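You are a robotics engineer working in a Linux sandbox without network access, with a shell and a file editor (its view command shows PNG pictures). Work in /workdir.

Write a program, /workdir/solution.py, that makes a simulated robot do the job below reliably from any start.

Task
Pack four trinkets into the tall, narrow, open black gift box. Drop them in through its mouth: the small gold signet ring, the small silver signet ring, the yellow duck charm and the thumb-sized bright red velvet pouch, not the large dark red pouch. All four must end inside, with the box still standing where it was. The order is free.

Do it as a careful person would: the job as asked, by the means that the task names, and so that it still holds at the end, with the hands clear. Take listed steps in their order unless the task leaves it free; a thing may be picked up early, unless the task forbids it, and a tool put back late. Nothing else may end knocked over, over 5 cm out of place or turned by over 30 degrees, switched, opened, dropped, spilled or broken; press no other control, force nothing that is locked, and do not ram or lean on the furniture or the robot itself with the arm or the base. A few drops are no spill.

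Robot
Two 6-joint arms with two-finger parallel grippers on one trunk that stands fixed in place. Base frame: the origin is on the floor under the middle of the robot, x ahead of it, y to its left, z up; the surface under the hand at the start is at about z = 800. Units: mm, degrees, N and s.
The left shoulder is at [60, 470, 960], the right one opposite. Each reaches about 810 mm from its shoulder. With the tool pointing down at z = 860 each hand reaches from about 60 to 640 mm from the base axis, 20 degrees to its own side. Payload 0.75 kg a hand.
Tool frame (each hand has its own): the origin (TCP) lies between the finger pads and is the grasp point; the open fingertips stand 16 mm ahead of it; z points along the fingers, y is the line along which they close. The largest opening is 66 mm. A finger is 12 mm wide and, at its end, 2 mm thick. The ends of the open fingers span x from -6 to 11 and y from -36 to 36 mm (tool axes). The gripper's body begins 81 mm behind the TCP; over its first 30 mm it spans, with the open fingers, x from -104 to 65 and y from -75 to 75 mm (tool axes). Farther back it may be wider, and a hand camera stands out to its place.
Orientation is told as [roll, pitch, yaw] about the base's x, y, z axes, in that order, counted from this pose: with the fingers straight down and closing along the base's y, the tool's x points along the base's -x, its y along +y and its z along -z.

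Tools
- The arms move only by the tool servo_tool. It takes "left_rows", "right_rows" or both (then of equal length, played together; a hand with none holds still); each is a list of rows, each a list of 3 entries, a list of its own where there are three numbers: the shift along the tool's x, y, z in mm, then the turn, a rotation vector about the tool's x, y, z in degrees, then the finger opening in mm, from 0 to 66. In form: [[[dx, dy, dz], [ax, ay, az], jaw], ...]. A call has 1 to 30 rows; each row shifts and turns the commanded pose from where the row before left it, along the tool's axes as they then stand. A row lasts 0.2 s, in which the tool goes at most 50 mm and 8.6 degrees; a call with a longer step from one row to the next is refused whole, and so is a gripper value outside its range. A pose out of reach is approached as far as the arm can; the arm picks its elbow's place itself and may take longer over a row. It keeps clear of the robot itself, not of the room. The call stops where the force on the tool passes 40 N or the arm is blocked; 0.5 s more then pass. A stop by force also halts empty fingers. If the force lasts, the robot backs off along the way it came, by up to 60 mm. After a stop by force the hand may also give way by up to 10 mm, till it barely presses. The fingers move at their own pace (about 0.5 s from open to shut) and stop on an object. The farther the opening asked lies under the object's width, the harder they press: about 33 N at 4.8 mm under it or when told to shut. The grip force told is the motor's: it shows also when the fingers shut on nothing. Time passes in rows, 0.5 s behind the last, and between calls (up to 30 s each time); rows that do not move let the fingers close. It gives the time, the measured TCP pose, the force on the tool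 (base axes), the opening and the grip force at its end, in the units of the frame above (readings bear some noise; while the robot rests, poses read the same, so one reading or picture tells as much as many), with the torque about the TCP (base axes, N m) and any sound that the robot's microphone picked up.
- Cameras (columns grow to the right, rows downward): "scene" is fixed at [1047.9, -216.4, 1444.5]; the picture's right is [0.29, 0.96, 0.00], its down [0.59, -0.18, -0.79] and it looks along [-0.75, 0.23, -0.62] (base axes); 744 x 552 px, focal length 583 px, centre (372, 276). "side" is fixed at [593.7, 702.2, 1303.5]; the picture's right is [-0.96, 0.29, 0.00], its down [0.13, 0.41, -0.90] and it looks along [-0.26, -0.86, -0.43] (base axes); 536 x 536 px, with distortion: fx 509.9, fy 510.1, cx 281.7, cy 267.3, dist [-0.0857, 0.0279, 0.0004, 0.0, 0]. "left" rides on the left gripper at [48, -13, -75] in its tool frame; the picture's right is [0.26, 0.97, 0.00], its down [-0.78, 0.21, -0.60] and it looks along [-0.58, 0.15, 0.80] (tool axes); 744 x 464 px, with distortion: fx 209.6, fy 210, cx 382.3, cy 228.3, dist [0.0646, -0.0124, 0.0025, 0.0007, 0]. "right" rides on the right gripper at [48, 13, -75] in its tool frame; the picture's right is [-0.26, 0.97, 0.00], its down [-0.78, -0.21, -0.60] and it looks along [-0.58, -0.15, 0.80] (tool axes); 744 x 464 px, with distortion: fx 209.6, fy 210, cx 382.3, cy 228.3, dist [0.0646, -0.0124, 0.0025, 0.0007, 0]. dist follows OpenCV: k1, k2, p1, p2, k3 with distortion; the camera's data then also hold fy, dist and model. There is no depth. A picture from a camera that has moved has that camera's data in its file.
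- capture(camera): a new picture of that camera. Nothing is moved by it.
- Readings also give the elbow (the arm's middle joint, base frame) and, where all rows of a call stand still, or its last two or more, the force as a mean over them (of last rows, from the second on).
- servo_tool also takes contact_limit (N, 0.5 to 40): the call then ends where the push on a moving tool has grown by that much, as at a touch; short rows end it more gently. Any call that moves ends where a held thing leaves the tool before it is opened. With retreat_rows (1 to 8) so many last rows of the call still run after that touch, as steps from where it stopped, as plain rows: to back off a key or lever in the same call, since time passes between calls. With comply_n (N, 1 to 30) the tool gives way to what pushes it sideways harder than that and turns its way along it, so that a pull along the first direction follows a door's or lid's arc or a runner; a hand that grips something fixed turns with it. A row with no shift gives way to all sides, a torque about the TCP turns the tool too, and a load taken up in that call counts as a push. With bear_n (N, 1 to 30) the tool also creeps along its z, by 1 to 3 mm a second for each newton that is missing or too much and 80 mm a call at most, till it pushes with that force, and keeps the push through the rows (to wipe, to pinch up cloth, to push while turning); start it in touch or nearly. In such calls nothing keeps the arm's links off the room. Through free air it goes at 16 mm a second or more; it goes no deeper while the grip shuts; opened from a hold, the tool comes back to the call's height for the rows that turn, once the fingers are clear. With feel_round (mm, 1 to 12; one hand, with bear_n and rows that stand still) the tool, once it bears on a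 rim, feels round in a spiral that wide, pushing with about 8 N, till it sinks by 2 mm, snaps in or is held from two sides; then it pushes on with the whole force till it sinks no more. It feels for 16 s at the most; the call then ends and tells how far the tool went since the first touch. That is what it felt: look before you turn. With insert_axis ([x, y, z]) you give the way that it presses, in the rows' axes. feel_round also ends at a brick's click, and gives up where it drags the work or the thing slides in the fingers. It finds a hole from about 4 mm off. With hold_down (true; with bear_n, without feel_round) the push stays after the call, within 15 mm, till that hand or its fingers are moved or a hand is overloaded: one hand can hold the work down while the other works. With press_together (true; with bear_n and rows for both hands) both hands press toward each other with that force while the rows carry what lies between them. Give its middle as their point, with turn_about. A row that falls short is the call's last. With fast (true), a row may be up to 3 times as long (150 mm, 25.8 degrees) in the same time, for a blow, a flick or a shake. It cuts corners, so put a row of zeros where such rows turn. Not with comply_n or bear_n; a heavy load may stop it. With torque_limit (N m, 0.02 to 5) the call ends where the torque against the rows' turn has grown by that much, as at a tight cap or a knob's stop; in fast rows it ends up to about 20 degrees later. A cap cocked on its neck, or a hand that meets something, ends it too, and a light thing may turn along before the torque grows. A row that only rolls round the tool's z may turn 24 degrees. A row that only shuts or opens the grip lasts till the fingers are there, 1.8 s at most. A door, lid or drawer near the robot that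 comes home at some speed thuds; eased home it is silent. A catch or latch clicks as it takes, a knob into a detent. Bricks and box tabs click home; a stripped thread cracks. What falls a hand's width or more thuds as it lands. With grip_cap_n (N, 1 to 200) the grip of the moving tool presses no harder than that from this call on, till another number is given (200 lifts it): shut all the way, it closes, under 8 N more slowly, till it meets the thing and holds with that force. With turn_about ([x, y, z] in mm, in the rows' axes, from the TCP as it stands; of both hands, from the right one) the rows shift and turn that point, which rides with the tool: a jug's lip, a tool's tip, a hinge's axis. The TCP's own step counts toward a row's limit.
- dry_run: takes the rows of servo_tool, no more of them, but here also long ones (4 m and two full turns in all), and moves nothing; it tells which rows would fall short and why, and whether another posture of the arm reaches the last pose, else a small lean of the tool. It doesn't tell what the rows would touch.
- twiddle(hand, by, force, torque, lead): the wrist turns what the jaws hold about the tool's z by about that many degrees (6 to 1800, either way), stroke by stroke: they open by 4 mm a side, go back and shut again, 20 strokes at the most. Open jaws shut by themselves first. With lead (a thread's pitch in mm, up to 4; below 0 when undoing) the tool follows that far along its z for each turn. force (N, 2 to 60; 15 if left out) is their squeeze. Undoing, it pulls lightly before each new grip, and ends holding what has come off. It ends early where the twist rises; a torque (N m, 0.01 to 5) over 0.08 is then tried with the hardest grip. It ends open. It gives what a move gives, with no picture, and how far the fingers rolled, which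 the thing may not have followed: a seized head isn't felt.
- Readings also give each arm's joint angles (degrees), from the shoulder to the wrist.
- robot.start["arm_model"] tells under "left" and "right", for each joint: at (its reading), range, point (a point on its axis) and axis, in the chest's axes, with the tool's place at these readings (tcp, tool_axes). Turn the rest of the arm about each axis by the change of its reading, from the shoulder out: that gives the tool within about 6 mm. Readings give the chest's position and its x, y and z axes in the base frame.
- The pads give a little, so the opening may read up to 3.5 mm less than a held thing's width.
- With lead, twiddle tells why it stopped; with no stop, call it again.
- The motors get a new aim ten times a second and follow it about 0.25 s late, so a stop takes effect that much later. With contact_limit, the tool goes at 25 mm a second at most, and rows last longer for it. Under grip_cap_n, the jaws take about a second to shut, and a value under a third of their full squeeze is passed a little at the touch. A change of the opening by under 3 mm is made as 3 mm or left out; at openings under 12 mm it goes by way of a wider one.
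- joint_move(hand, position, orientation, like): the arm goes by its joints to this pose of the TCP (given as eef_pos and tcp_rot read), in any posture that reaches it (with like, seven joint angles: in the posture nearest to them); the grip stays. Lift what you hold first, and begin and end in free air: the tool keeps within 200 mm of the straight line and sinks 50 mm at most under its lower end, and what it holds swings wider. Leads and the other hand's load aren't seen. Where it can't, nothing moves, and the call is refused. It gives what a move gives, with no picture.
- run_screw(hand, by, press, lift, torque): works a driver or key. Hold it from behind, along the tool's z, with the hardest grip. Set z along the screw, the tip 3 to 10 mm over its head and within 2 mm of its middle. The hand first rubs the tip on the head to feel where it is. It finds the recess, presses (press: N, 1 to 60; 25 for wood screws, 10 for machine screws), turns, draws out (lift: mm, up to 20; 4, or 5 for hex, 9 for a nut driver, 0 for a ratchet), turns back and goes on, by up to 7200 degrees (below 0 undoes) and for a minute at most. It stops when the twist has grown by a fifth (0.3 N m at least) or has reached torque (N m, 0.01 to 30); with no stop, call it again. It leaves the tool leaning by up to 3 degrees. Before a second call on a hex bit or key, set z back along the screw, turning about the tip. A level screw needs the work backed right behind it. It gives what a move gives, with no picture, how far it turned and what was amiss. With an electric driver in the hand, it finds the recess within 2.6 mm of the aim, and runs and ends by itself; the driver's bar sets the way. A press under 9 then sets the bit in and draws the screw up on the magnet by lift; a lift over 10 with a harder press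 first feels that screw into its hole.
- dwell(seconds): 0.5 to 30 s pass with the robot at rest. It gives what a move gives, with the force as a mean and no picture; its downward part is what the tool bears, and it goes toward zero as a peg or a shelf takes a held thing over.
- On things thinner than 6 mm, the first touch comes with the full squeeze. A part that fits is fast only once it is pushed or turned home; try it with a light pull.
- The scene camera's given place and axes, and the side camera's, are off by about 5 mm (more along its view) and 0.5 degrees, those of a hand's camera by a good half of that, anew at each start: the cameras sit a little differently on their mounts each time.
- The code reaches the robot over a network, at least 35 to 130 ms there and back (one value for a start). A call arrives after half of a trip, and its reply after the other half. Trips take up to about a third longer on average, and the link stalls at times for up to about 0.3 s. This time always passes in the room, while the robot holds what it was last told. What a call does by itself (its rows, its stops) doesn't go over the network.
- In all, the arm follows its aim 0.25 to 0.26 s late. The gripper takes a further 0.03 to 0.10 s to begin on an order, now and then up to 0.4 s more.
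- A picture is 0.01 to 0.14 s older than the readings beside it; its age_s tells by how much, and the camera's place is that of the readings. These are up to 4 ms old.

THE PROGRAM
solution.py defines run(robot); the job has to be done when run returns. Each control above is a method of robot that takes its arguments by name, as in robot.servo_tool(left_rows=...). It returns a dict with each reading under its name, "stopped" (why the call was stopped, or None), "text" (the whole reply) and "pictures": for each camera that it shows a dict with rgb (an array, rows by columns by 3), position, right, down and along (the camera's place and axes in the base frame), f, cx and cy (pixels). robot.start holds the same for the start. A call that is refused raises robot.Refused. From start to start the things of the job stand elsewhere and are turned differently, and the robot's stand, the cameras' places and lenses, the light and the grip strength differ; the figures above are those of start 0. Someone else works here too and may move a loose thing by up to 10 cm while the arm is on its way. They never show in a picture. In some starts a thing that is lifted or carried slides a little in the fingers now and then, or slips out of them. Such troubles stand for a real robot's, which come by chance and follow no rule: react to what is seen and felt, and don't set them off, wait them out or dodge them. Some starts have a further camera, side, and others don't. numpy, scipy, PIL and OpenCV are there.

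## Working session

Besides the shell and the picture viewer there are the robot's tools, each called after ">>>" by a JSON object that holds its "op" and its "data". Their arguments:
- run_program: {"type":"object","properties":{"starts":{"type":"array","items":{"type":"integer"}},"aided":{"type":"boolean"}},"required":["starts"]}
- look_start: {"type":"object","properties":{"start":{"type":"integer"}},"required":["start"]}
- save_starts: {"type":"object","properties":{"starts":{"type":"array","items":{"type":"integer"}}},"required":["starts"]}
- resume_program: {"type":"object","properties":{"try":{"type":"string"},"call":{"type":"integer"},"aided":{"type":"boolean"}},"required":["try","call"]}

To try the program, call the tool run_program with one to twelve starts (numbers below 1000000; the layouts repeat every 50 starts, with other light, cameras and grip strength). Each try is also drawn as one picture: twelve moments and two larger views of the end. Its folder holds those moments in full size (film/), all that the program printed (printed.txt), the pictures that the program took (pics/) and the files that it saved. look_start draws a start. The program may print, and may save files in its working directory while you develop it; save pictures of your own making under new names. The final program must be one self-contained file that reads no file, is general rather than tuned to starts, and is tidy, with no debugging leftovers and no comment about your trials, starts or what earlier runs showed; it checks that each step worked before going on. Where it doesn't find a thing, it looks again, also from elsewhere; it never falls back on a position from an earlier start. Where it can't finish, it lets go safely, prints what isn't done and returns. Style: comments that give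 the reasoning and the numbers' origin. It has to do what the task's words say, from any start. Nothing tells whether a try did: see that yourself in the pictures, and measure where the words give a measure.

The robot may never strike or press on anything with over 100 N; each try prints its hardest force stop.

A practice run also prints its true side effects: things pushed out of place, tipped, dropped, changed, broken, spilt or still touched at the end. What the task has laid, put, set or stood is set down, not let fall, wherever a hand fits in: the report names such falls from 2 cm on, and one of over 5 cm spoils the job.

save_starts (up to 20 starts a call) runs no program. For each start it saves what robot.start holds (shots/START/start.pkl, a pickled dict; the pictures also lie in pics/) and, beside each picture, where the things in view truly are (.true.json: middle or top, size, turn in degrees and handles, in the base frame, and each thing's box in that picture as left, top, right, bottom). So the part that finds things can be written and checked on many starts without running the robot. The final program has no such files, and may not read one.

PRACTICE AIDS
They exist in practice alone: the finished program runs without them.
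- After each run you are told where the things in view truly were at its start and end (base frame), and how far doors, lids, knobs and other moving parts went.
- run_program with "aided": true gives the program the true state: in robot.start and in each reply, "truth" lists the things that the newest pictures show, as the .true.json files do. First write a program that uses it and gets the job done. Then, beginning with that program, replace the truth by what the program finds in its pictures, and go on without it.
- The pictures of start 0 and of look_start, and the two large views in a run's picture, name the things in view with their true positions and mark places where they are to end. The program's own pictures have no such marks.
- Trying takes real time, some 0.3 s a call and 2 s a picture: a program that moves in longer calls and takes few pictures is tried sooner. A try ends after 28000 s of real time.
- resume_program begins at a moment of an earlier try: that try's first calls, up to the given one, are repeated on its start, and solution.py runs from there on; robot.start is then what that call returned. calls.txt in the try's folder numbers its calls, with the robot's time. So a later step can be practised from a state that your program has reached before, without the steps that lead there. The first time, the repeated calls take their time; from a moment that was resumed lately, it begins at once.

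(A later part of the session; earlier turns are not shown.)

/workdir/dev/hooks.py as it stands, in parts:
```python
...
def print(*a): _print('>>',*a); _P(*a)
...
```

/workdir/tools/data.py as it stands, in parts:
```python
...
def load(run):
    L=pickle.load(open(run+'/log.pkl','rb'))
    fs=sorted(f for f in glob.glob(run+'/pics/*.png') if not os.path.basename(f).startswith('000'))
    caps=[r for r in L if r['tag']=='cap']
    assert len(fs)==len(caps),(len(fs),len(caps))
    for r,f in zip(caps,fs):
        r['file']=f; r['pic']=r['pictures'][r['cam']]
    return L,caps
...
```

>>> {"op": "run_program", "data": {"starts": [72,74,75,76,77,78,79,80,81], "aided": true}}

```text
start 72: the program ran to its end; ended at 303 s after 186 calls; force stops 0; side effects: none; picture: runs/011_start72/film.png
truly, at the start (base frame, mm): signet ring middle [389.0, 88.0, 803.0], turned 71.0 degrees; tall gift box middle [331.0, -38.0, 838.0], turned 57.0 degrees; signet ring middle [400.0, 13.0, 803.0], turned 63.0 degrees; duck charm middle [568.0, 116.0, 817.0], turned -59.0 degrees; velvet bead pouch middle [526.0, -247.0, 818.0], turned -105.0 degrees; red jar lid middle [515.0, 290.0, 867.0], turned -90.0 degrees; red bead jar middle [515.0, 290.0, 835.0], turned -90.0 degrees; blue jar lid middle [515.0, 365.0, 867.0], turned -90.0 degrees; blue bead jar middle [515.0, 365.0, 835.0], turned -90.0 degrees; tall gift box lid middle [580.0, 0.0, 808.0], turned -90.0 degrees; white jar lid middle [515.0, 440.0, 867.0], turned -90.0 degrees; spray bottle trigger middle [703.0, 285.0, 1025.0], turned to -0.0 degrees (shut 0.0, open 20.0); white bead jar middle [515.0, 440.0, 835.0], turned -90.0 degrees; resin pendant middle [630.0, 290.0, 803.0], turned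 0.0 degrees; resin pendant middle [630.0, 345.0, 803.0], turned 0.0 degrees
truly, at the end (base frame, mm): tall gift box middle [331.0, -38.0, 838.0], turned 57.0 degrees; signet ring middle [324.0, -21.0, 815.0], turned -7.0 degrees; velvet bead pouch middle [314.0, -41.0, 830.0], turned -115.0 degrees; blue jar lid middle [515.0, 365.0, 867.0], turned -90.0 degrees; red jar lid middle [515.0, 290.0, 867.0], turned -90.0 degrees; white jar lid middle [515.0, 440.0, 867.0], turned -90.0 degrees; blue bead jar middle [515.0, 365.0, 835.0], turned -90.0 degrees; red bead jar middle [515.0, 290.0, 835.0], turned -90.0 degrees; white bead jar middle [515.0, 440.0, 835.0], turned -90.0 degrees; big satin scrunchie middle [300.0, -550.0, 815.0], turned -90.0 degrees; index card middle [515.0, -470.0, 801.0], turned -90.0 degrees; spray bottle trigger middle [703.0, 285.0, 1025.0], turned to -0.0 degrees (shut 0.0, open 20.0); bangle middle [520.0, 530.0, 803.0], turned -90.0 degrees; wing earring card middle [349.0, 604.0, 801.0], turned -90.0 degrees; resin pendant middle [630.0, 345.0, 803.0], turned 0.0 degrees; resin pendant middle [630.0, 290.0, 803.0], turned 0.0 degrees
truly, parts that move: spray bottle trigger turns from 0 (shut) to 20 (open) degrees: -0 at the start, -0 to -0 on the way, -0 at the end; wide shallow drawer slides from 0 (shut) to 360 (open) mm: 0 at the start, 0 to 0 on the way, 0 at the end; embosser lever turns from 0 (shut) to 45 (open) degrees: -0 at the start, -0 to -0 on the way, -0 at the end; tare key slides from 0 (shut) to 2 (open) mm: -0 at the start, -0 to -0 on the way, -0 at the end; counter plus key slides from 0 (shut) to 2 (open) mm: -0 at the start, -0 to -0 on the way, -0 at the end
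Setback: the second ring has been moved
All four trinkets are in the box.

start 74: the program ran to its end; ended at 271 s after 170 calls; force stops 0; side effects: none; picture: runs/011_start74/film.png
truly, at the start (base frame, mm): signet ring middle [436.0, 199.0, 803.0], turned -50.0 degrees; tall gift box middle [471.0, -40.0, 838.0], turned 112.0 degrees; signet ring middle [482.0, -245.0, 803.0], turned -74.0 degrees; duck charm middle [593.0, 76.0, 817.0], turned 40.0 degrees; velvet bead pouch middle [558.0, -116.0, 818.0], turned 85.0 degrees; red jar lid middle [565.0, 290.0, 867.0], turned -90.0 degrees; red bead jar middle [565.0, 290.0, 835.0], turned -90.0 degrees; blue jar lid middle [565.0, 365.0, 867.0], turned -90.0 degrees; blue bead jar middle [565.0, 365.0, 835.0], turned -90.0 degrees; wide shallow drawer middle [443.0, 11.0, 698.0], slid to 0.0 (shut 0.0, open 360.0); white jar lid middle [565.0, 440.0, 867.0], turned -90.0 degrees; tall gift box lid middle [630.0, 0.0, 808.0], turned -90.0 degrees; white bead jar middle [565.0, 440.0, 835.0], turned -90.0 degrees
truly, at the end (base frame, mm): tall gift box middle [471.0, -40.0, 838.0], turned 112.0 degrees; duck charm middle [460.0, -47.0, 819.0], turned -57.0 degrees; blue jar lid middle [565.0, 365.0, 867.0], turned -90.0 degrees; red jar lid middle [565.0, 290.0, 867.0], turned -90.0 degrees; white jar lid middle [565.0, 440.0, 867.0], turned -90.0 degrees; blue bead jar middle [565.0, 365.0, 835.0], turned -90.0 degrees; red bead jar middle [565.0, 290.0, 835.0], turned -90.0 degrees; big satin scrunchie middle [350.0, -550.0, 815.0], turned -90.0 degrees; white bead jar middle [565.0, 440.0, 835.0], turned -90.0 degrees; index card middle [565.0, -470.0, 801.0], turned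 -90.0 degrees; wing earring card middle [399.0, 604.0, 801.0], turned -90.0 degrees; bangle middle [570.0, 530.0, 803.0], turned -90.0 degrees; spray bottle trigger middle [753.0, 285.0, 1025.0], turned to -0.0 degrees (shut 0.0, open 20.0); small satin scrunchie middle [350.0, -680.0, 814.0], turned -90.0 degrees; resin pendant middle [680.0, 345.0, 803.0], turned 0.0 degrees; resin pendant middle [680.0, 290.0, 803.0], turned 0.0 degrees
truly, parts that move: wide shallow drawer slides from 0 (shut) to 360 (open) mm: 0 at the start, 0 to 0 on the way, 0 at the end; spray bottle trigger turns from 0 (shut) to 20 (open) degrees: -0 at the start, -0 to -0 on the way, -0 at the end; tare key slides from 0 (shut) to 2 (open) mm: -0 at the start, -0 to -0 on the way, -0 at the end; embosser lever turns from 0 (shut) to 45 (open) degrees: -0 at the start, -0 to -0 on the way, -0 at the end
All four trinkets are in the box.

start 75: the program ran to its end; ended at 291 s after 174 calls; force stops 0; side effects: none; picture: runs/011_start75/film.png
truly, at the start (base frame, mm): signet ring middle [441.0, 41.0, 803.0], turned -167.0 degrees; tall gift box middle [412.0, -33.0, 838.0], turned -88.0 degrees; signet ring middle [342.0, -106.0, 803.0], turned -109.0 degrees; duck charm middle [624.0, 127.0, 817.0], turned 110.0 degrees; velvet bead pouch middle [626.0, -130.0, 818.0], turned 11.0 degrees; red jar lid middle [565.0, 290.0, 867.0], turned -90.0 degrees; wide shallow drawer middle [443.0, 11.0, 698.0], slid to 0.0 (shut 0.0, open 360.0); red bead jar middle [565.0, 290.0, 835.0], turned -90.0 degrees; tall gift box lid middle [630.0, 0.0, 808.0], turned -90.0 degrees; blue jar lid middle [565.0, 365.0, 867.0], turned -90.0 degrees
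truly, at the end (base frame, mm): tall gift box middle [412.0, -33.0, 838.0], turned -88.0 degrees; velvet bead pouch middle [400.0, -25.0, 823.0], turned 6.0 degrees; blue jar lid middle [565.0, 365.0, 867.0], turned -90.0 degrees; red jar lid middle [565.0, 290.0, 867.0], turned -90.0 degrees; white jar lid middle [565.0, 440.0, 867.0], turned -90.0 degrees; blue bead jar middle [565.0, 365.0, 835.0], turned -90.0 degrees; big satin scrunchie middle [350.0, -550.0, 815.0], turned -90.0 degrees; red bead jar middle [565.0, 290.0, 835.0], turned -90.0 degrees; white bead jar middle [565.0, 440.0, 835.0], turned -90.0 degrees; index card middle [565.0, -470.0, 801.0], turned -90.0 degrees; wing earring card middle [399.0, 604.0, 801.0], turned -90.0 degrees; bangle middle [570.0, 530.0, 803.0], turned -90.0 degrees; spray bottle trigger middle [753.0, 285.0, 1025.0], turned to -0.0 degrees (shut 0.0, open 20.0); small satin scrunchie middle [350.0, -680.0, 814.0], turned -90.0 degrees; resin pendant middle [680.0, 290.0, 803.0], turned 0.0 degrees
truly, parts that move: wide shallow drawer slides from 0 (shut) to 360 (open) mm: 0 at the start, 0 to 0 on the way, 0 at the end; spray bottle trigger turns from 0 (shut) to 20 (open) degrees: -0 at the start, -0 to -0 on the way, -0 at the end; tare key slides from 0 (shut) to 2 (open) mm: -0 at the start, -0 to -0 on the way, -0 at the end; embosser lever turns from 0 (shut) to 45 (open) degrees: -0 at the start, -0 to -0 on the way, -0 at the end
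Setback: the first ring is gone from its place
All four trinkets are in the box.

start 76: the program ran to its end; ended at 284 s after 178 calls; force stops 0; side effects: none; picture: runs/011_start76/film.png
truly, at the start (base frame, mm): signet ring middle [359.0, 181.0, 803.0], turned -67.0 degrees; tall gift box middle [434.0, 0.0, 838.0], turned 57.0 degrees; signet ring middle [445.0, -262.0, 803.0], turned 115.0 degrees; duck charm middle [534.0, 87.0, 817.0], turned 33.0 degrees; velvet bead pouch middle [641.0, -83.0, 818.0], turned -64.0 degrees; wide shallow drawer middle [443.0, 11.0, 698.0], slid to 0.0 (shut 0.0, open 360.0); red jar lid middle [565.0, 290.0, 867.0], turned -90.0 degrees; red bead jar middle [565.0, 290.0, 835.0], turned -90.0 degrees; tall gift box lid middle [630.0, 0.0, 808.0], turned -90.0 degrees; blue jar lid middle [565.0, 365.0, 867.0], turned -90.0 degrees
truly, at the end (base frame, mm): tall gift box middle [435.0, -1.0, 838.0], turned 58.0 degrees; duck charm middle [428.0, -9.0, 816.0], turned 129.0 degrees; velvet bead pouch middle [426.0, 12.0, 825.0], turned -12.0 degrees; blue jar lid middle [565.0, 365.0, 867.0], turned -90.0 degrees; red jar lid middle [565.0, 290.0, 867.0], turned -90.0 degrees; white jar lid middle [565.0, 440.0, 867.0], turned -90.0 degrees; big satin scrunchie middle [350.0, -550.0, 815.0], turned -90.0 degrees; blue bead jar middle [565.0, 365.0, 835.0], turned -90.0 degrees; red bead jar middle [565.0, 290.0, 835.0], turned -90.0 degrees; white bead jar middle [565.0, 440.0, 835.0], turned -90.0 degrees; index card middle [565.0, -470.0, 801.0], turned -90.0 degrees; wing earring card middle [399.0, 604.0, 801.0], turned -90.0 degrees; bangle middle [570.0, 530.0, 803.0], turned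 -90.0 degrees; spray bottle trigger middle [753.0, 285.0, 1025.0], turned to -0.0 degrees (shut 0.0, open 20.0); resin pendant middle [680.0, 345.0, 803.0], turned 0.0 degrees; resin pendant middle [680.0, 290.0, 803.0], turned 0.0 degrees
truly, parts that move: wide shallow drawer slides from 0 (shut) to 360 (open) mm: 0 at the start, 0 to 0 on the way, 0 at the end; spray bottle trigger turns from 0 (shut) to 20 (open) degrees: -0 at the start, -0 to -0 on the way, -0 at the end; tare key slides from 0 (shut) to 2 (open) mm: -0 at the start, -0 to -0 on the way, -0 at the end; embosser lever turns from 0 (shut) to 45 (open) degrees: -0 at the start, -0 to -0 on the way, -0 at the end
Setback: the pouch is gone from its place
All four trinkets are in the box.

start 77: the program ran to its end; ended at 314 s after 181 calls; force stops 0; side effects: none; picture: runs/011_start77/film.png
truly, at the start (base frame, mm): signet ring middle [270.0, -22.0, 803.0], turned -74.0 degrees; tall gift box middle [360.0, -44.0, 838.0], turned -140.0 degrees; signet ring middle [253.0, -115.0, 803.0], turned -50.0 degrees; duck charm middle [560.0, 95.0, 817.0], turned -150.0 degrees; velvet bead pouch middle [517.0, -283.0, 818.0], turned -158.0 degrees; red jar lid middle [515.0, 240.0, 867.0], turned -90.0 degrees; red bead jar middle [515.0, 240.0, 835.0], turned -90.0 degrees; blue jar lid middle [515.0, 315.0, 867.0], turned -90.0 degrees; wide shallow drawer middle [393.0, -39.0, 698.0], slid to 0.0 (shut 0.0, open 360.0); blue bead jar middle [515.0, 315.0, 835.0], turned -90.0 degrees; tall gift box lid middle [580.0, -50.0, 808.0], turned -90.0 degrees; pliers middle [658.0, -222.0, 808.0], turned -82.0 degrees; index card middle [515.0, -520.0, 801.0],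 turned -90.0 degrees; white jar lid middle [515.0, 390.0, 867.0], turned -90.0 degrees; big satin scrunchie middle [300.0, -600.0, 815.0], turned -90.0 degrees; white bead jar middle [515.0, 390.0, 835.0], turned -90.0 degrees
truly, at the end (base frame, mm): tall gift box middle [360.0, -44.0, 838.0], turned -140.0 degrees; duck charm middle [353.0, -36.0, 813.0], turned -134.0 degrees; velvet bead pouch middle [359.0, -60.0, 832.0], turned -134.0 degrees; blue jar lid middle [515.0, 315.0, 867.0], turned -90.0 degrees; white jar lid middle [515.0, 390.0, 867.0], turned -90.0 degrees; red jar lid middle [515.0, 240.0, 867.0], turned -90.0 degrees; blue bead jar middle [515.0, 315.0, 835.0], turned -90.0 degrees; white bead jar middle [515.0, 390.0, 835.0], turned -90.0 degrees; red bead jar middle [515.0, 240.0, 835.0], turned -90.0 degrees; wing earring card middle [349.0, 554.0, 801.0], turned -90.0 degrees; bangle middle [520.0, 480.0, 803.0], turned -90.0 degrees; big satin scrunchie middle [300.0, -600.0, 815.0], turned -90.0 degrees; spray bottle trigger middle [703.0, 235.0, 1025.0], turned to -0.0 degrees (shut 0.0, open 20.0); index card middle [515.0, -520.0, 801.0], turned -90.0 degrees; resin pendant middle [630.0, 350.0, 803.0], turned 0.0 degrees; bangle middle [520.0, 565.0, 803.0], turned -90.0 degrees
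truly, parts that move: wide shallow drawer slides from 0 (shut) to 360 (open) mm: 0 at the start, 0 to 0 on the way, 0 at the end; spray bottle trigger turns from 0 (shut) to 20 (open) degrees: -0 at the start, -0 to -0 on the way, -0 at the end; embosser lever turns from 0 (shut) to 45 (open) degrees: -0 at the start, -0 to -0 on the way, -0 at the end; tare key slides from 0 (shut) to 2 (open) mm: -0 at the start, -0 to -0 on the way, -0 at the end; counter plus key slides from 0 (shut) to 2 (open) mm: -0 at the start, -0 to -0 on the way, -0 at the end
Setback: the first ring is gone from its place
All four trinkets are in the box.

start 78: the program ran to its end; ended at 307 s after 185 calls; force stops 0; side effects: none; picture: runs/011_start78/film.png
truly, at the start (base frame, mm): signet ring middle [380.0, 38.0, 803.0], turned 147.0 degrees; tall gift box middle [469.0, 33.0, 838.0], turned -142.0 degrees; signet ring middle [284.0, -136.0, 803.0], turned 172.0 degrees; duck charm middle [601.0, 217.0, 817.0], turned -173.0 degrees; velvet bead pouch middle [640.0, -119.0, 818.0], turned 38.0 degrees; red jar lid middle [565.0, 290.0, 867.0], turned -90.0 degrees; red bead jar middle [565.0, 290.0, 835.0], turned -90.0 degrees; blue jar lid middle [565.0, 365.0, 867.0], turned -90.0 degrees; wide shallow drawer middle [443.0, 11.0, 698.0], slid to 0.0 (shut 0.0, open 360.0); blue bead jar middle [565.0, 365.0, 835.0], turned -90.0 degrees; tall gift box lid middle [630.0, 0.0, 808.0], turned -90.0 degrees; white jar lid middle [565.0, 440.0, 867.0], turned -90.0 degrees
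truly, at the end (base frame, mm): tall gift box middle [469.0, 33.0, 838.0], turned -142.0 degrees; velvet bead pouch middle [462.0, 19.0, 825.0], turned 39.0 degrees; red jar lid middle [562.0, 294.0, 867.0], turned -90.0 degrees; blue jar lid middle [565.0, 365.0, 867.0], turned -90.0 degrees; white jar lid middle [565.0, 440.0, 867.0], turned -90.0 degrees; red bead jar middle [562.0, 294.0, 835.0], turned -90.0 degrees; blue bead jar middle [565.0, 365.0, 835.0], turned -90.0 degrees; big satin scrunchie middle [350.0, -550.0, 815.0], turned -90.0 degrees; white bead jar middle [565.0, 440.0, 835.0], turned -90.0 degrees; index card middle [565.0, -470.0, 801.0], turned -90.0 degrees; wing earring card middle [399.0, 604.0, 801.0], turned -90.0 degrees; bangle middle [570.0, 530.0, 803.0], turned -90.0 degrees; spray bottle trigger middle [753.0, 285.0, 1025.0], turned to -0.0 degrees (shut 0.0, open 20.0); resin pendant middle [680.0, 345.0, 803.0], turned 0.0 degrees; resin pendant middle [680.0, 290.0, 803.0], turned 0.0 degrees
truly, parts that move: wide shallow drawer slides from 0 (shut) to 360 (open) mm: 0 at the start, 0 to 0 on the way, 0 at the end; spray bottle trigger turns from 0 (shut) to 20 (open) degrees: -0 at the start, -0 to -0 on the way, -0 at the end; embosser lever turns from 0 (shut) to 45 (open) degrees: -0 at the start, -0 to -0 on the way, -0 at the end; tare key slides from 0 (shut) to 2 (open) mm: -0 at the start, -0 to -0 on the way, -0 at the end
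   !! 31 servo_tool stopped in row 14 (right hand): the held thing left the tool; the commanded pose is now the measured one ['heard: thud', 'stopped in row 14 (right hand): the held thing left the tool; the commanded pose is now the measured one']
Setback: the right arm stopped short: stopped in row 14 (right hand): the held thing left the tool; the commanded pose is now the measured one
Setback: the first ring slipped out of the fingers
All four trinkets are in the box.

start 79: the program ran to its end; ended at 277 s after 170 calls; force stops 0; side effects: none; picture: runs/011_start79/film.png
truly, at the start (base frame, mm): signet ring middle [551.0, 234.0, 803.0], turned 76.0 degrees; tall gift box middle [489.0, -74.0, 838.0], turned -113.0 degrees; signet ring middle [366.0, -116.0, 803.0], turned -147.0 degrees; duck charm middle [565.0, 72.0, 817.0], turned 34.0 degrees; velvet bead pouch middle [581.0, -166.0, 818.0], turned -90.0 degrees; wing earring card middle [449.0, 604.0, 801.0], turned -90.0 degrees; bangle middle [620.0, 700.0, 803.0], turned -90.0 degrees; bangle middle [620.0, 615.0, 803.0], turned -90.0 degrees; bangle middle [620.0, 530.0, 803.0], turned -90.0 degrees; white jar lid middle [615.0, 440.0, 867.0], turned -90.0 degrees; wide shallow drawer middle [493.0, 11.0, 698.0], slid to 0.0 (shut 0.0, open 360.0); left top drawer middle [491.0, 596.0, 672.0], slid to 0.0 (shut 0.0, open 360.0)
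truly, at the end (base frame, mm): tall gift box middle [489.0, -74.0, 838.0], turned -113.0 degrees; duck charm middle [481.0, -80.0, 818.0], turned 88.0 degrees; velvet bead pouch middle [496.0, -83.0, 837.0], turned -88.0 degrees; big satin scrunchie middle [400.0, -550.0, 815.0], turned -90.0 degrees; red jar lid middle [615.0, 290.0, 867.0], turned -90.0 degrees; blue jar lid middle [615.0, 365.0, 867.0], turned -90.0 degrees; white jar lid middle [615.0, 440.0, 867.0], turned -90.0 degrees; red bead jar middle [615.0, 290.0, 835.0], turned -90.0 degrees; blue bead jar middle [615.0, 365.0, 835.0], turned -90.0 degrees; white bead jar middle [615.0, 440.0, 835.0], turned -90.0 degrees; wing earring card middle [449.0, 604.0, 801.0], turned -90.0 degrees; index card middle [615.0, -470.0, 801.0], turned -90.0 degrees; small satin scrunchie middle [400.0, -680.0, 814.0], turned -90.0 degrees; bangle middle [620.0, 530.0, 803.0], turned -90.0 degrees
truly, parts that move: wide shallow drawer slides from 0 (shut) to 360 (open) mm: 0 at the start, 0 to 0 on the way, 0 at the end; left top drawer slides from 0 (shut) to 360 (open) mm: 0 at the start, 0 to 0 on the way, 0 at the end; spray bottle trigger turns from 0 (shut) to 20 (open) degrees: -0 at the start, -0 to -0 on the way, -0 at the end; embosser lever turns from 0 (shut) to 45 (open) degrees: -0 at the start, -0 to -0 on the way, -0 at the end
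All four trinkets are in the box.

start 80: the program ran to its end; ended at 263 s after 161 calls; force stops 0; side effects: none; picture: runs/011_start80/film.png
truly, at the start (base frame, mm): signet ring middle [374.0, 47.0, 803.0], turned -148.0 degrees; tall gift box middle [484.0, -101.0, 838.0], turned 20.0 degrees; signet ring middle [292.0, -127.0, 803.0], turned -13.0 degrees; duck charm middle [525.0, 30.0, 817.0], turned -29.0 degrees; velvet bead pouch middle [596.0, -137.0, 818.0], turned -76.0 degrees; red jar lid middle [565.0, 240.0, 867.0], turned -90.0 degrees; red bead jar middle [565.0, 240.0, 835.0], turned -90.0 degrees; wide shallow drawer middle [443.0, -39.0, 698.0], slid to 0.0 (shut 0.0, open 360.0); blue jar lid middle [565.0, 315.0, 867.0], turned -90.0 degrees
truly, at the end (base frame, mm): tall gift box middle [484.0, -101.0, 838.0], turned 20.0 degrees; duck charm middle [468.0, -115.0, 808.0], turned -131.0 degrees; velvet bead pouch middle [495.0, -109.0, 818.0], turned -110.0 degrees; blue jar lid middle [565.0, 315.0, 867.0], turned -90.0 degrees; white jar lid middle [565.0, 390.0, 867.0], turned -90.0 degrees; red jar lid middle [565.0, 240.0, 867.0], turned -90.0 degrees; blue bead jar middle [565.0, 315.0, 835.0], turned -90.0 degrees; white bead jar middle [565.0, 390.0, 835.0], turned -90.0 degrees; red bead jar middle [565.0, 240.0, 835.0], turned -90.0 degrees; wing earring card middle [399.0, 554.0, 801.0], turned -90.0 degrees; big satin scrunchie middle [350.0, -600.0, 815.0], turned -90.0 degrees; bangle middle [570.0, 480.0, 803.0], turned -90.0 degrees; index card middle [565.0, -520.0, 801.0], turned -90.0 degrees; bangle middle [570.0, 565.0, 803.0], turned -90.0 degrees; spray bottle trigger middle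 [753.0, 235.0, 1025.0], turned to -0.0 degrees (shut 0.0, open 20.0); resin pendant middle [680.0, 350.0, 803.0], turned 0.0 degrees
truly, parts that move: wide shallow drawer slides from 0 (shut) to 360 (open) mm: 0 at the start, 0 to 0 on the way, 0 at the end; tare key slides from 0 (shut) to 2 (open) mm: -0 at the start, -0 to -0 on the way, -0 at the end; spray bottle trigger turns from 0 (shut) to 20 (open) degrees: -0 at the start, -0 to -0 on the way, -0 at the end; embosser lever turns from 0 (shut) to 45 (open) degrees: -0 at the start, -0 to -0 on the way, -0 at the end
All four trinkets are in the box.

start 81: the program ran to its end; ended at 311 s after 192 calls; force stops 0; side effects: none; picture: runs/011_start81/film.png
truly, at the start (base frame, mm): signet ring middle [309.0, 150.0, 803.0], turned -116.0 degrees; tall gift box middle [383.0, -38.0, 838.0], turned -155.0 degrees; signet ring middle [401.0, -109.0, 803.0], turned 162.0 degrees; duck charm middle [532.0, 171.0, 817.0], turned -88.0 degrees; velvet bead pouch middle [637.0, -214.0, 818.0], turned -173.0 degrees; red jar lid middle [565.0, 240.0, 867.0], turned -90.0 degrees; wide shallow drawer middle [443.0, -39.0, 698.0], slid to 0.0 (shut 0.0, open 360.0); red bead jar middle [565.0, 240.0, 835.0], turned -90.0 degrees; blue jar lid middle [565.0, 315.0, 867.0], turned -90.0 degrees
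truly, at the end (base frame, mm): tall gift box middle [383.0, -38.0, 838.0], turned -155.0 degrees; duck charm middle [386.0, -32.0, 821.0], turned -72.0 degrees; velvet bead pouch middle [381.0, -56.0, 818.0], turned 112.0 degrees; blue jar lid middle [565.0, 315.0, 867.0], turned -90.0 degrees; white jar lid middle [565.0, 390.0, 867.0], turned -90.0 degrees; red jar lid middle [566.0, 245.0, 867.0], turned -88.0 degrees; blue bead jar middle [565.0, 315.0, 835.0], turned -90.0 degrees; white bead jar middle [565.0, 390.0, 835.0], turned -90.0 degrees; red bead jar middle [566.0, 245.0, 835.0], turned -88.0 degrees; wing earring card middle [399.0, 554.0, 801.0], turned -90.0 degrees; big satin scrunchie middle [350.0, -600.0, 815.0], turned -90.0 degrees; bangle middle [570.0, 480.0, 803.0], turned -90.0 degrees; index card middle [565.0, -520.0, 801.0], turned -90.0 degrees; bangle middle [570.0, 565.0, 803.0], turned -90.0 degrees; spray bottle trigger middle [753.0, 235.0, 1025.0], turned to -0.0 degrees (shut 0.0, open 20.0); resin pendant middle [680.0, 350.0, 803.0], turned 0.0 degrees
truly, parts that move: wide shallow drawer slides from 0 (shut) to 360 (open) mm: 0 at the start, 0 to 0 on the way, 0 at the end; spray bottle trigger turns from 0 (shut) to 20 (open) degrees: -0 at the start, -0 to -0 on the way, -0 at the end; tare key slides from 0 (shut) to 2 (open) mm: -0 at the start, -0 to -0 on the way, -0 at the end
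   !! 32 servo_tool stopped in row 5 (left hand): the held thing left the tool; the commanded pose is now the measured one ['heard: thud', 'stopped in row 5 (left hand): the held thing left the tool; the commanded pose is now the measured one']
Setback: the left arm stopped short: stopped in row 5 (left hand): the held thing left the tool; the commanded pose is now the measured one
Setback: the first ring slipped out of the fingers
All four trinkets are in the box.
```

```bash
cd /workdir; python3 tools/t_end.py 011; cat tools/tr.py; python3 tools/tr.py runs/011_start78 20 60 all | cut -c1-230; python3 - <<'E'
import pickle,numpy as np
for run in ('runs/011_start78','runs/011_start81'):
    st,L,EV=pickle.load(open(run+'/log.pkl','rb')); last=None
    for i,(n,k,e) in enumerate(L):
        for t in e.get('truth') or []:
            if t['name']=='red bead jar':
                if t['centre']!=last: print(run,i+1,n,t['centre'])
                last=t['centre']
E
```

```text
011_start72 cams 4 seen inside [2, 1, 1] open 22.2 15.5 20.8 22.2 Fmax 35 ['signet@53[478, 21, 803]'] ['the second ring has been moved']
011_start74 cams 4 seen inside [2, 1, 1] open 20.9 22.4 17.5 21.8 Fmax 33 [] []
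011_start75 cams 4 seen inside [2, 1, 1] open 20.6 15.1 19.2 21.1 Fmax 35 ['signet@18[514, -27, 803]'] ['the first ring is gone from its place']
011_start76 cams 4 seen inside [2, 1, 1] open 22.8 20.1 17.1 20.4 Fmax 34 ['velvet@127[566, -112, 810]'] ['the pouch is gone from its place']
011_start77 cams 4 seen inside [2, 1, 1] open 22.7 16.0 17.9 21.8 Fmax 29 ['signet@18[245, -88, 803]', 'signet@19[237, -59, 803]'] ['the first ring is gone from its place']
011_start78 cams 4 seen inside [2, 1, 1] open 22.2 20.7 14.7 17.4 19.8 Fmax 36 ['signet@31[297, -156, 803]'] ['the right arm stopped short: stopped in row 14 (right hand): the held thing left the tool; the commanded pose is now the measured one', 'the first ring slipped out of the fingers']
011_start79 cams 4 seen inside [2, 1, 1] open 22.3 20.2 17.3 20.9 Fmax 32 [] []
011_start80 cams 4 seen inside [2, 1, 1] open 19.8 22.6 14.6 21.0 Fmax 31 [] []
011_start81 cams 4 seen inside [2, 1, 1] open 22.0 22.0 14.7 17.1 19.9 Fmax 32 ['signet@32[313, 41, 802]'] ['the left arm stopped short: stopped in row 5 (left hand): the held thing left the tool; the commanded pose is now the measured one', 'the first ring slipped out of the fingers']
import sys,re
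# compact trace: only the last go of each run of gos
L=open(sys.argv[1]+'/trace.txt').read().split('\n'); a=int(sys.argv[2]) if len(sys.argv)>2 else 0; b=int(sys.argv[3]) if len(sys.argv)>3 else 9999
n=0
for i,l in enumerate(L):
    m=re.match(r' (go|look|jaw) +(\d+)',l)
    if m: n=int(m.group(2))
    if not a<=n<=b: continue
    if l.startswith(' go') and i+1<len(L) and L[i+1].startswith(' go') and 'all' not in sys.argv: continue
    l=re.sub(r' +',' ',l); l=re.sub(r' sag \[.*?\] F \[.*?\]','',l) if 'all' not in sys.argv else l
    if l.startswith(' look'): l=re.sub(r' \d\.\ds','',l)
    print(l[:170])
 go 20 right to [ 287.3 -126.3 846.3] err [ 1. 0.4 -0.6] tip 29.6 q [56. 41. 80. -1. 72. 9.] sag [ 0. -1.4 -0.2 0.2 -0.1 -0.1] F [2. 3. 7.] op 42.0
 go 21 right to [ 286.5 -127.1 834.7] err [ 0.1 -0.7 -0.6] tip 18.1 q [56. 42. 81. -1. 70. 9.] sag [ 0. -1.4 -0.3 0.2 -0. -0.2] F [3. 2. 6.] op 42.0
 go 22 right to [ 285.7 -127.6 830. ] err [-0.7 0.7 -0.2] tip 13.8 q [57. 42. 81. -1. 69. 9.] sag [-0.2 -1.5 -0.3 0.2 0. -0.2] F [2. 3. 6.] op 42.0
 look 23 right first[ 281.4 -132.7]e4.2 second[377.3 42. ]e4.8
 go 24 right to [ 285.2 -128.2 824. ] err [ 1.1 -0. 0.8] tip 8.8 q [56. 42. 82. -1. 68. 8.] sag [-0.1 -1.5 -0.1 0.3 -0.2 -0.4] F [2. 3. 6.] op 42.0
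 go 25 right to [ 285. -128.4 821. ] err [ 0.6 -1.6 -0.1] tip 4.9 q [56. 42. 83. -1. 67. 8.] sag [-0.1 -1.5 -0.1 0.3 -0.2 -0.4] F [2. 4. 6.] op 42.0
 go 26 right to [ 284.8 -128.7 818.5] err [ 0.4 -0.6 0.1] tip 2.6 q [56. 43. 82. -1. 67. 8.] sag [-0.1 -1.5 -0.1 0.3 -0.2 -0.4] F [ -9. -14. 2.] op 42.0
 go 27 right to [ 284.6 -128.9 816. ] err [0.7 0.4 1.3] tip 1.2 q [56. 43. 82. -1. 67. 8.] sag [-0.1 -1.5 -0.1 0.3 -0.2 -0.4] F [ -6. -10. 6.] op 42.0
 go 28 right to [ 284.4 -129.1 813.5] err [1. 1. 3.8] tip 1.3 q [56. 43. 82. -1. 67. 7.] sag [-0.1 -1.5 -0.1 0.3 -0.2 -0.4] F [ -7. -12. 9.] op 42.0
 look 29 right first[ 281.8 -132.5]e4.1 second[377.7 42. ]e4.6
 jaw 30 right 0.0 -> 22.2 12.8 at [ 283.1 -124.8 816.4] t 47.2
>> !! 31 servo_tool stopped in row 14 (right hand): the held thing left the tool; the commanded pose is now the measured one ['heard: thud', 'stopped in row 14 (right han
>> Setback: the right arm stopped short: stopped in row 14 (right hand): the held thing left the tool; the commanded pose is now the measured one
>> Setback: the first ring slipped out of the fingers
 plan_grip left ring cost 0.2 yaw -10 lean 3 0.1s
 plan_drop left cost 0.3 yaw -50 lean 15
 plan_drop right cost 1.2 yaw 50 lean 27
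 plan_grip right ring cost 0.4 yaw 40 lean 15 0.1s
 plan_drop right cost 1.0 yaw 50 lean 27
 plan_drop left cost 0.3 yaw -50 lean 15
 go 33 right to [ 330. -330. 1080.] err [-2.6 2.7 -3.6] tip 259.1 q [28. -9. 98. -1. 76. -5.] sag [-1.5 -1.4 -0.8 1.3 0.2 -1.4] F [10. 7. 8.] op 66.0
 go 35 left to [375.7 42.4 966.4] err [ -2.9 -1. -12.4] tip 137.7 q [-54. 50. 43. 2. 89. -47.] sag [ 0.2 -1.6 -0. -0.2 -0.3 0.3] F [-12. 19. -5.] op 42.0
 look 36 left box[467.6 34.9]e2.4 second[379. 40.2]e2.4
 plan_grip left ring cost 0.1 yaw -20 lean 3 0.1s
 go 37 left to [377.7 40.7 946.4] err [ 1.4 0.3 -1.2] tip 128.8 q [-53. 48. 46. 2. 85. -37.] sag [ 0.1 -1.5 -0.4 -0.3 0.3 0.2] F [ 15. -21. 2.] op 42.0
 go 38 left to [378.7 40.7 929.3] err [1.2 0. 1. ] tip 114.0 q [-53. 49. 47. 1. 83. -37.] sag [-0. -1.6 0. -0.2 0. 0.1] F [ 2. -3. 6.] op 42.0
 go 39 left to [378.9 40.5 920.5] err [-0.6 0.2 -0.6] tip 103.6 q [-53. 49. 49. 1. 81. -37.] sag [ 0. -1.6 -0.1 -0.2 0. 0. ] F [ 4. -1. 5.] op 42.0
 go 40 left to [378.4 40.5 916.4] err [-0.4 -0.3 0.8] tip 100.8 q [-53. 49. 49. 1. 80. -37.] sag [ 0. -1.7 0.2 -0.2 -0.3 0. ] F [ 2. -3. 5.] op 42.0
 look 41 left box[468. 34.5]e1.8 second[379.5 39.8]e1.9 pouch[ 638.4 -117.5]e2.2
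 go 42 left to [379.2 40. 888.8] err [-1.2 -0. -0.7] tip 71.8 q [-54. 51. 52. 2. 76. -38.] sag [ 0.1 -1.6 -0.1 -0.2 -0.2 0.2] F [ 3. -3. 6.] op 42.0
 go 43 left to [379.5 39.7 872.9] err [-0.7 -0.6 -0.2] tip 56.3 q [-53. 52. 54. 1. 73. -38.] sag [ 0.2 -1.4 -0.6 -0.2 0.4 0.4] F [ 1. -3. 4.] op 42.0
 go 44 left to [380.2 39.6 866.4] err [-0.3 2.2 -2.5] tip 47.6 q [-53. 53. 54. 2. 73. -38.] sag [ 0.1 -1.5 -0.6 -0.3 0.2 0.2] F [-5. 6. 3.] op 42.0
 look 45 left box[468.3 34.3]e1.5 second[379.9 39.6]e1.6 pouch[ 638.6 -117.7]e1.9
 go 46 left to [380.7 40.4 845.2] err [ 1.4 -1.3 2.1] tip 30.9 q [-53. 54. 54. 1. 71. -38.] sag [ 0. -1.7 0.2 -0.2 -0.4 0.2] F [ 3. -4. 5.] op 42.0
 go 47 left to [381.6 39.1 835.4] err [ 0. 0.7 -0.6] tip 18.4 q [-53. 55. 55. 2. 69. -38.] sag [ 0.1 -1.7 -0. -0.3 -0.2 0.3] F [ 1. -1. 5.] op 42.0
 go 48 left to [381.4 39.1 830.4] err [0.5 0.6 0.1] tip 14.2 q [-53. 55. 55. 2. 68. -38.] sag [ 0. -1.6 -0.1 -0.3 -0.2 0.3] F [ 1. -3. 5.] op 42.0
 look 49 left box[468.3 34.1]e1.3 second[380. 39.4]e1.4
 go 50 left to [381.6 38.8 824.4] err [0.5 0.5 0. ] tip 8.0 q [-53. 56. 55. 2. 68. -38.] sag [-0. -1.6 -0.2 -0.2 -0.1 0.1] F [ 2. -2. 6.] op 42.0
 go 51 left to [381.7 38.8 821.4] err [-0.4 0.8 -1.3] tip 3.7 q [-53. 56. 55. 2. 68. -38.] sag [-0. -1.6 -0.2 -0.2 -0.1 0.1] F [-4. 6. 4.] op 42.0
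 go 52 left to [381.8 38.8 818.9] err [-0.9 0.3 -1.6] tip 0.9 q [-53. 57. 55. 2. 67. -38.] sag [-0. -1.6 -0.2 -0.2 -0.1 0.1] F [-5. 6. 6.] op 42.0
 go 53 left to [381.8 38.8 816.4] err [-0.9 0.1 0.9] tip 0.9 q [-53. 57. 55. 2. 67. -38.] sag [-0. -1.6 -0.2 -0.2 -0.1 0.1] F [-5. 9. 5.] op 42.3
 go 54 left to [381.9 38.7 813.9] err [-0.9 0.1 3.3] tip 0.8 q [-53. 57. 55. 2. 67. -38.] sag [-0. -1.6 -0.2 -0.2 -0.1 0.1] F [ 3. -3. 14.] op 42.6
 look 55 left box[468.6 33.8]e0.8 second[380.4 39.1]e1.2 pouch[ 638.9 -118. ]e1.4
 jaw 56 left 0.0 -> 20.7 14.3 at [383.6 39.7 816.9] t 93.7
 go 57 left to [379.5 41.2 966.4] err [-0.3 -0.3 1.3] tip 151.4 q [-53. 49. 40. 2. 90. -37.] sag [ 0. -1.9 0.6 -0.2 -0.9 0. ] F [ 2. -0. -7.] op 20.7
 plan_drop left cost 0.4 yaw -50 lean 15
 plan_drop right cost 1.2 yaw 50 lean 27
 plan_drop left cost 0.4 yaw -50 lean 15
 go 58 left to [468.5 33.9 957.3] err [ 0.4 -1.1 0.1] tip 140.0 q [-46. 55. 33. -1. 78. 0.] sag [ 0. -1.7 0.2 -0.1 -0.1 0.1] F [-18. 19. -4.] op 20.1
 look 59 left box[470.5 33.7]e1.7 first[ 298.6 -156. ]e1.6 duck[603. 218.3]e2.3
 go 60 left to [471. 34.2 935.8] err [ 0.4 1.3 -0.5] tip 118.0 q [-46. 55. 37. -1. 75. 0.] sag [ 0.1 -1.3 -0.6 -0.3 0.4 0.1] F [-2. 2. 3.] op 20.1
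runs/011_start78 1 servo_tool [565.0, 290.0, 835.0]
runs/011_start78 86 servo_tool [562.0, 293.0, 835.0]
runs/011_start78 87 servo_tool [562.0, 294.0, 835.0]
runs/011_start81 1 servo_tool [565.0, 240.0, 835.0]
runs/011_start81 89 servo_tool [565.0, 242.0, 835.0]
runs/011_start81 90 servo_tool [566.0, 243.0, 835.0]
runs/011_start81 91 servo_tool [566.0, 244.0, 835.0]
runs/011_start81 94 servo_tool [566.0, 245.0, 835.0]
```

```bash
cd /workdir; python3 tools/tr.py runs/011_start78 70 95 all | cut -c1-200; echo; python3 tools/tr.py runs/011_start81 72 98 all | cut -c1-200; cat tools/pv.py; ls runs/011_start78/pics | sed -n 1,400p | tr '\n' ' ' | cut -c1-1500
```

```text
 look 70 left box[471.4 33.5]e2.4 first[ 299.2 -156.1]e2.2 duck[604. 217.7]e3.1 pouch[ 641.4 -118.8]e1.4
 plan_grip left duck cost 0.3 yaw -30 lean 11 0.1s
 plan_drop left cost 0.3 yaw -50 lean 15
 plan_drop right cost 1.1 yaw 50 lean 27
 plan_grip right duck cost inf 0.1s
 go 71 left to [592.5 224.3 968.1] err [ 1.7 -2.5 -1.5] tip 149.4 q [-24. 57. 26. -1. 87. 2.] sag [ 0. -2.3 1. -0.3 -0.5 -0. ] F [ 7. -3. 4.] op 42.0
 look 72 left box[471.2 33.2]e2.2 duck[603.5 217.3]e2.6
 plan_grip left duck cost 0.6 yaw -20 lean 11 0.1s
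 go 73 left to [592.9 221.2 948.1] err [-0.3 0.8 0.9] tip 131.9 q [-25. 56. 31. 0. 84. -9.] sag [-0.2 -2.2 0.9 0.1 -0.6 -0.4] F [ 29. -13. 4.] op 42.0
 go 74 left to [594.3 221. 932. ] err [-1. -1.2 6.2] tip 121.1 q [-25. 56. 34. 1. 80. -10.] sag [ 0. -1.6 0.2 -0.1 -0.1 -0. ] F [22. -9. 1.] op 42.0
 go 75 left to [594.9 220.1 924.1] err [-0.7 1.5 -1. ] tip 106.0 q [-25. 57. 35. 1. 79. -10.] sag [ 0.1 -1.4 -0.4 -0.2 0.1 0.2] F [-1. 0. 4.] op 42.0
 go 76 left to [595.6 220.2 918.1] err [-0.3 0.1 -1.2] tip 99.8 q [-25. 57. 35. 1. 79. -10.] sag [ 0.1 -1.5 -0.5 -0.3 0.1 0.1] F [-5. 1. 3.] op 42.0
 look 77 left duck[603.4 217.2]e2.4
 go 78 left to [598. 219.2 890.3] err [ 0.4 -0.2 1.3] tip 74.5 q [-25. 59. 38. 1. 75. -10.] sag [ 0.1 -1.4 -0.5 -0.3 0.2 0.1] F [ 3. -3. 6.] op 42.0
 go 79 left to [599.5 218.6 875.1] err [0.8 0.1 0.5] tip 58.6 q [-25. 60. 38. 1. 73. -10.] sag [ 0. -1.7 0.2 -0.3 -0.3 0.2] F [ 4. -2. 6.] op 42.0
 go 80 left to [600. 218.4 868.1] err [0.1 0.3 0. ] tip 51.0 q [-25. 60. 39. 1. 72. -10.] sag [ 0.1 -1.7 0.2 -0.3 -0.3 0.3] F [ 3. -2. 6.] op 42.0
 look 81 left duck[603.4 217.2]e2.4
 go 82 left to [601.9 217.9 848.3] err [-0.8 0.6 -0.9] tip 30.3 q [-25. 62. 41. 1. 69. -10.] sag [ 0. -1.5 -0.3 -0.3 -0.1 0.4] F [ 4. -3. 4.] op 42.0
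 go 83 left to [602.6 217.6 836.7] err [ 0.7 -0.3 1.5] tip 21.0 q [-25. 63. 40. 0. 68. -9.] sag [-0. -1.5 -0.1 -0. -0.2 0. ] F [ 1. -1. 7.] op 42.0
 go 84 left to [603.3 217.2 832.1] err [ 1.4 -0.2 4.4] tip 19.4 q [-25. 63. 40. 1. 67. -9.] sag [ 0. -1.1 -0.1 -0.3 0. -0.3] F [-18. 9. 7.] op 42.0
 look 85 left duck[603.4 217.2]e2.4
 go 86 left to [603.8 217. 826.1] err [-2.1 -1.4 -5. ] tip 4.1 q [-25. 64. 40. 0. 67. -10.] sag [ 0.1 -1.5 -0. 0. -0.1 -0.1] F [ 4. -2. 5.] op 42.0
 go 87 left to [604.1 216.9 823.1] err [-1. 0.5 -4.3] tip 1.8 q [-25. 65. 41. 1. 67. -10.] sag [ 0.1 -1.5 -0. 0. -0.1 -0.1] F [10. -5. 8.] op 41.7
 go 88 left to [604.3 216.8 820.6] err [-0.3 0.8 -1.5] tip 2.0 q [-25. 65. 40. 1. 66. -10.] sag [ 0.1 -1.5 -0. 0. -0.1 -0.1] F [-7. 2. 5.] op 42.0
 go 89 left to [604.6 216.7 818.1] err [-0.1 0.8 0.8] tip 1.8 q [-25. 65. 41. 1. 66. -10.] sag [ 0.1 -1.5 -0. 0. -0.1 -0.1] F [ 5. -3. 11.] op 42.0
 look 90 left duck[603.4 217.1]e2.4
 jaw 91 left 0.0 -> 14.7 15.0 at [604.7 217.2 818.8] t 149.7
 go 92 left to [591.2 222. 967.1] err [ 0. 1.7 -0.5] tip 149.5 q [-25. 56. 28. 1. 87. -10.] sag [-0. -1.6 -0.1 -0.2 -0.3 0.2] F [12. -6. -2.] op 14.7
 plan_drop left cost 0.3 yaw -50 lean 15
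 plan_drop right cost 1.1 yaw 50 lean 27
 plan_drop left cost 0.3 yaw -50 lean 15
 go 93 left to [471.5 32.7 957.3] err [-0. 1.2 3.3] tip 143.3 q [-46. 55. 32. -2. 80. 0.] sag [-0.2 -0.5 -1.5 0. 0.7 0. ] F [ 19. -18. 4.] op 14.7
 look 94 left box[471.3 32.9]e2.3 first[ 299. -156.5]e2.1
 go 95 left to [471.4 33. 936.7] err [-0. -1. -4.9] tip 114.5 q [-46. 56. 35. -2. 76. 0.] sag [-0.2 -1.1 -1.4 0. 0.9 -0.1] F [ 4. -2. 5.] op 14.7

 go 72 right to [ 330. -330. 1080.] err [-1.1 0.5 9.2] tip 271.8 q [ 26. -10. 96. 1. 79. -10.] sag [-0.2 -0.1 -0.2 0.2 0. -0.2] F [10. 6. 6.] op 66.1
 go 74 left to [534.4 173.4 967.4] err [ -1.5 -0.5 -18.5] tip 132.6 q [-33. 57. 29. 1. 94. -12.] sag [ 0.1 -0.9 -1.8 -0.1 0.7 0.2] F [-23. 16. -6.] op 42.0
 look 75 left duck[535.6 172.8]e4.1
 plan_grip left duck cost 0.3 yaw -70 lean 7 0.1s
 go 76 left to [533.4 178.9 947.8] err [ 1.4 -1.4 0.5] tip 131.5 q [-30. 52. 39. -5. 85. 41.] sag [ 0.1 -1.4 -0.8 -0. 0.3 0.1] F [ 25. -15. 4.] op 42.0
 go 77 left to [534.4 177.3 931.5] err [1.4 0.7 6.4] tip 121.1 q [-30. 52. 41. -5. 83. 41.] sag [-0. -1.3 -0.1 0. -0.3 -0. ] F [ 21. -13. 4.] op 42.0
 go 78 left to [534.6 177.4 923.8] err [-0.4 -0.1 3.4] tip 110.4 q [-31. 52. 43. -5. 81. 41.] sag [-0.1 -1.1 -0.5 0. 0. 0. ] F [ 22. -12. 2.] op 42.0
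 go 79 left to [534.1 177.1 917.8] err [ 0.2 -1. -4.1] tip 96.9 q [-31. 53. 44. -5. 80. 42.] sag [-0. -1.6 -0.4 0.1 0.2 -0.2] F [-8. 5. 0.] op 42.0
 look 80 left first[318. 44.2]e6.0 duck[535.3 172.9]e3.8 pouch[ 642.3 -212.3]e5.5
 go 81 left to [534.1 174.8 888.2] err [-0.1 -1. 1.1] tip 72.6 q [-31. 54. 46. -5. 76. 42.] sag [ 0.1 -2. 0.4 -0.1 -0.6 -0.2] F [ 2. -0. 5.] op 42.0
 go 82 left to [534.5 174.2 874.2] err [-0.8 0.8 0.5] tip 58.0 q [-31. 54. 49. -5. 73. 42.] sag [ 0.1 -1.7 -0.1 -0.1 -0.5 0.1] F [ 3. -2. 5.] op 42.0
 go 83 left to [534.7 174.4 867.8] err [-0. -0.1 -0.2] tip 50.8 q [-31. 55. 49. -5. 72. 42.] sag [ 0.1 -1.7 -0. -0.1 -0.5 0.4] F [ 3. -2. 6.] op 42.0
 look 84 left duck[535.3 173. ]e3.8 pouch[ 642.2 -212.4]e5.5
 go 85 left to [535.2 173.2 848.1] err [ 0.9 0.7 -2.5] tip 28.8 q [-31. 57. 50. -5. 69. 43.] sag [ 0.1 -1.8 -0.3 -0.1 0. 0. ] F [ 5. -3. 4.] op 42.0
 go 86 left to [535.7 172.8 835.9] err [-0.6 0.7 1.9] tip 21.1 q [-31. 57. 51. -5. 68. 42.] sag [ 0. -1.5 -0.4 -0.1 -0.2 0.1] F [-5. 4. 4.] op 42.0
 go 87 left to [535.5 172.3 831.8] err [-0.3 -0.5 2.7] tip 17.7 q [-31. 58. 51. -5. 68. 43.] sag [ 0.1 -1.3 -0.3 -0.1 -0.5 0.1] F [-6. 4. 6.] op 42.0
 look 88 left duck[535.2 172.9]e3.8 pouch[ 642.2 -212.4]e5.5
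 go 89 left to [535.6 172. 825.8] err [-0.7 -1.3 -2.8] tip 6.2 q [-31. 59. 51. -5. 67. 43.] sag [ 0.2 -1.7 -0.1 -0.1 -0.5 0.1] F [-2. 2. 4.] op 42.0
 go 90 left to [535.6 171.8 822.8] err [-0.3 -0. -2.7] tip 3.3 q [-31. 59. 51. -5. 66. 43.] sag [ 0.2 -1.7 -0.1 -0.1 -0.5 0.1] F [ 5. -3. 4.] op 42.0
 go 91 left to [535.7 171.7 820.3] err [-1. 0.8 -2.2] tip 1.3 q [-31. 59. 52. -5. 66. 42.] sag [ 0.2 -1.7 -0.1 -0.1 -0.5 0.1] F [ 6. -5. 5.] op 42.0
 go 92 left to [535.7 171.5 817.8] err [1.7 0.9 0.7] tip 1.7 q [-31. 59. 51. -5. 66. 43.] sag [ 0.2 -1.7 -0.1 -0.1 -0.5 0.1] F [-19. 11. 2.] op 42.0
 look 93 left duck[535.3 172.9]e3.8 pouch[ 642.2 -212.4]e5.5
 jaw 94 left 0.0 -> 14.7 14.2 at [537.9 172.9 818.2] t 154.5
 go 95 left to [534.6 181.5 966.8] err [1.3 1.5 2.5] tip 152.5 q [-30. 51. 37. -4. 88. 41.] sag [ 0.1 -1.2 -0.5 -0.2 0. 0. ] F [14. -9. -1.] op 14.7
 plan_drop left cost 0.4 yaw -60 lean 15
 plan_drop right cost 0.0 yaw 50 lean 3
 plan_drop left cost 0.4 yaw -60 lean 15
 go 96 left to [387.2 -35.9 957.3] err [-0.9 -0.4 -3.1] tip 136.9 q [-57. 56. 31. -1. 80. 4.] sag [ 0.1 -1.4 -0.9 0. 0.3 0.1] F [-10. 18. -2.] op 14.7
 look 97 left box[387.5 -36.4]e4.8
 go 98 left to [386.7 -36.3 934.1] err [-0.7 -0.6 -4.5] tip 112.3 q [-57. 57. 35. -1. 76. 4.] sag [ 0.1 -1.7 -0.4 0.2 -0.1 0.1] F [ 4. -6. 5.] op 14.7
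import sys,glob,pickle,os; sys.path.insert(0,'/workdir/tools'); from sheet import sheet
import cv2
def files(run):
    st,L,EV=pickle.load(open(run+'/log.pkl','rb'))
    fs=sorted(f for f in glob.glob(run+'/pics/*.png') if not os.path.basename(f).startswith('000'))
    ns=[i+1 for i,l in enumerate(L) if l[0]=='capture']
    return dict(zip(ns,fs))
if __name__=='__main__':
    # pv.py [full] run:n,n,n run:n
    full='full' in sys.argv; ims=[]
    for a in sys.argv[1:]:
        if ':' not in a: continue
        run,ns=a.split(':'); F=files('/workdir/runs/'+run)
        for n in ns.split(','):
            im=cv2.imread(F[int(n)] if n.isdigit() else f'/workdir/runs/{run}/pics/000_{n}.png')
            if not full: im=im[20:330,190:570].copy() if im.shape[0]==464 else cv2.resize(im,(380,310),interpolation=cv2.INTER_AREA)
            cv2.putText(im,run+':'+n,(4,16),0,.55,(0,255,0),2); ims.append(im)
    sheet('/workdir/view/a.jpg',ims,cols=min(len(ims),2 if full else 4))
000_left.json 000_left.png 000_right.json 000_right.png 000_scene.json 000_scene.png 000_side.json 000_side.png 007_scene.json 007_scene.png 008_side.json 008_side.png 009_left.json 009_left.png 010_right.json 010_right.png 013_right.json 013_right.png 019_right.json 019_right.png 024_right.json 024_right.png 029_right.json 029_right.png 036_right.json 036_right.png 046_left.json 046_left.png 053_left.json 053_left.png 058_left.json 058_left.png 063_left.json 063_left.png 070_left.json 070_left.png 076_left.json 076_left.png 081_left.json 081_left.png 085_left.json 085_left.png 089_left.json 089_left.png 092_left.json 092_left.png 098_left.json 098_left.png 102_left.json 102_left.png 107_left.json 107_left.png 113_left.json 113_left.png 118_left.json 118_left.png 123_left.json 123_left.png 127_left.json 127_left.png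 131_left.json 131_left.png 136_right.json 136_right.png 141_right.json 141_right.png 146_right.json 146_right.png 150_right.json 150_right.png 156_right.json 156_right.png 161_right.json 161_right.png 165_right.json 165_right.png 170_right.json 170_right.png 173_right.json 173_right.png 176_right.json 176_right.png 181_right.json 181_right.png 186_right.json 186_right.png 190_right.json 190_right.png 198_right.json 198_right.png 202_right.json 202_right.png 207_right.json 207_right.png 211_right.json 211_right.png 214_right.json 214_right.png 218_scene.json 218_scene.png 219_side.json 219_side.png 220_left.json 220_left.png 221_right.json 221_right.png 
```

```bash
cd /workdir; python3 tools/pv.py full 011_start78:72,85 011_start81:75,88
```

```text
(no output)
```

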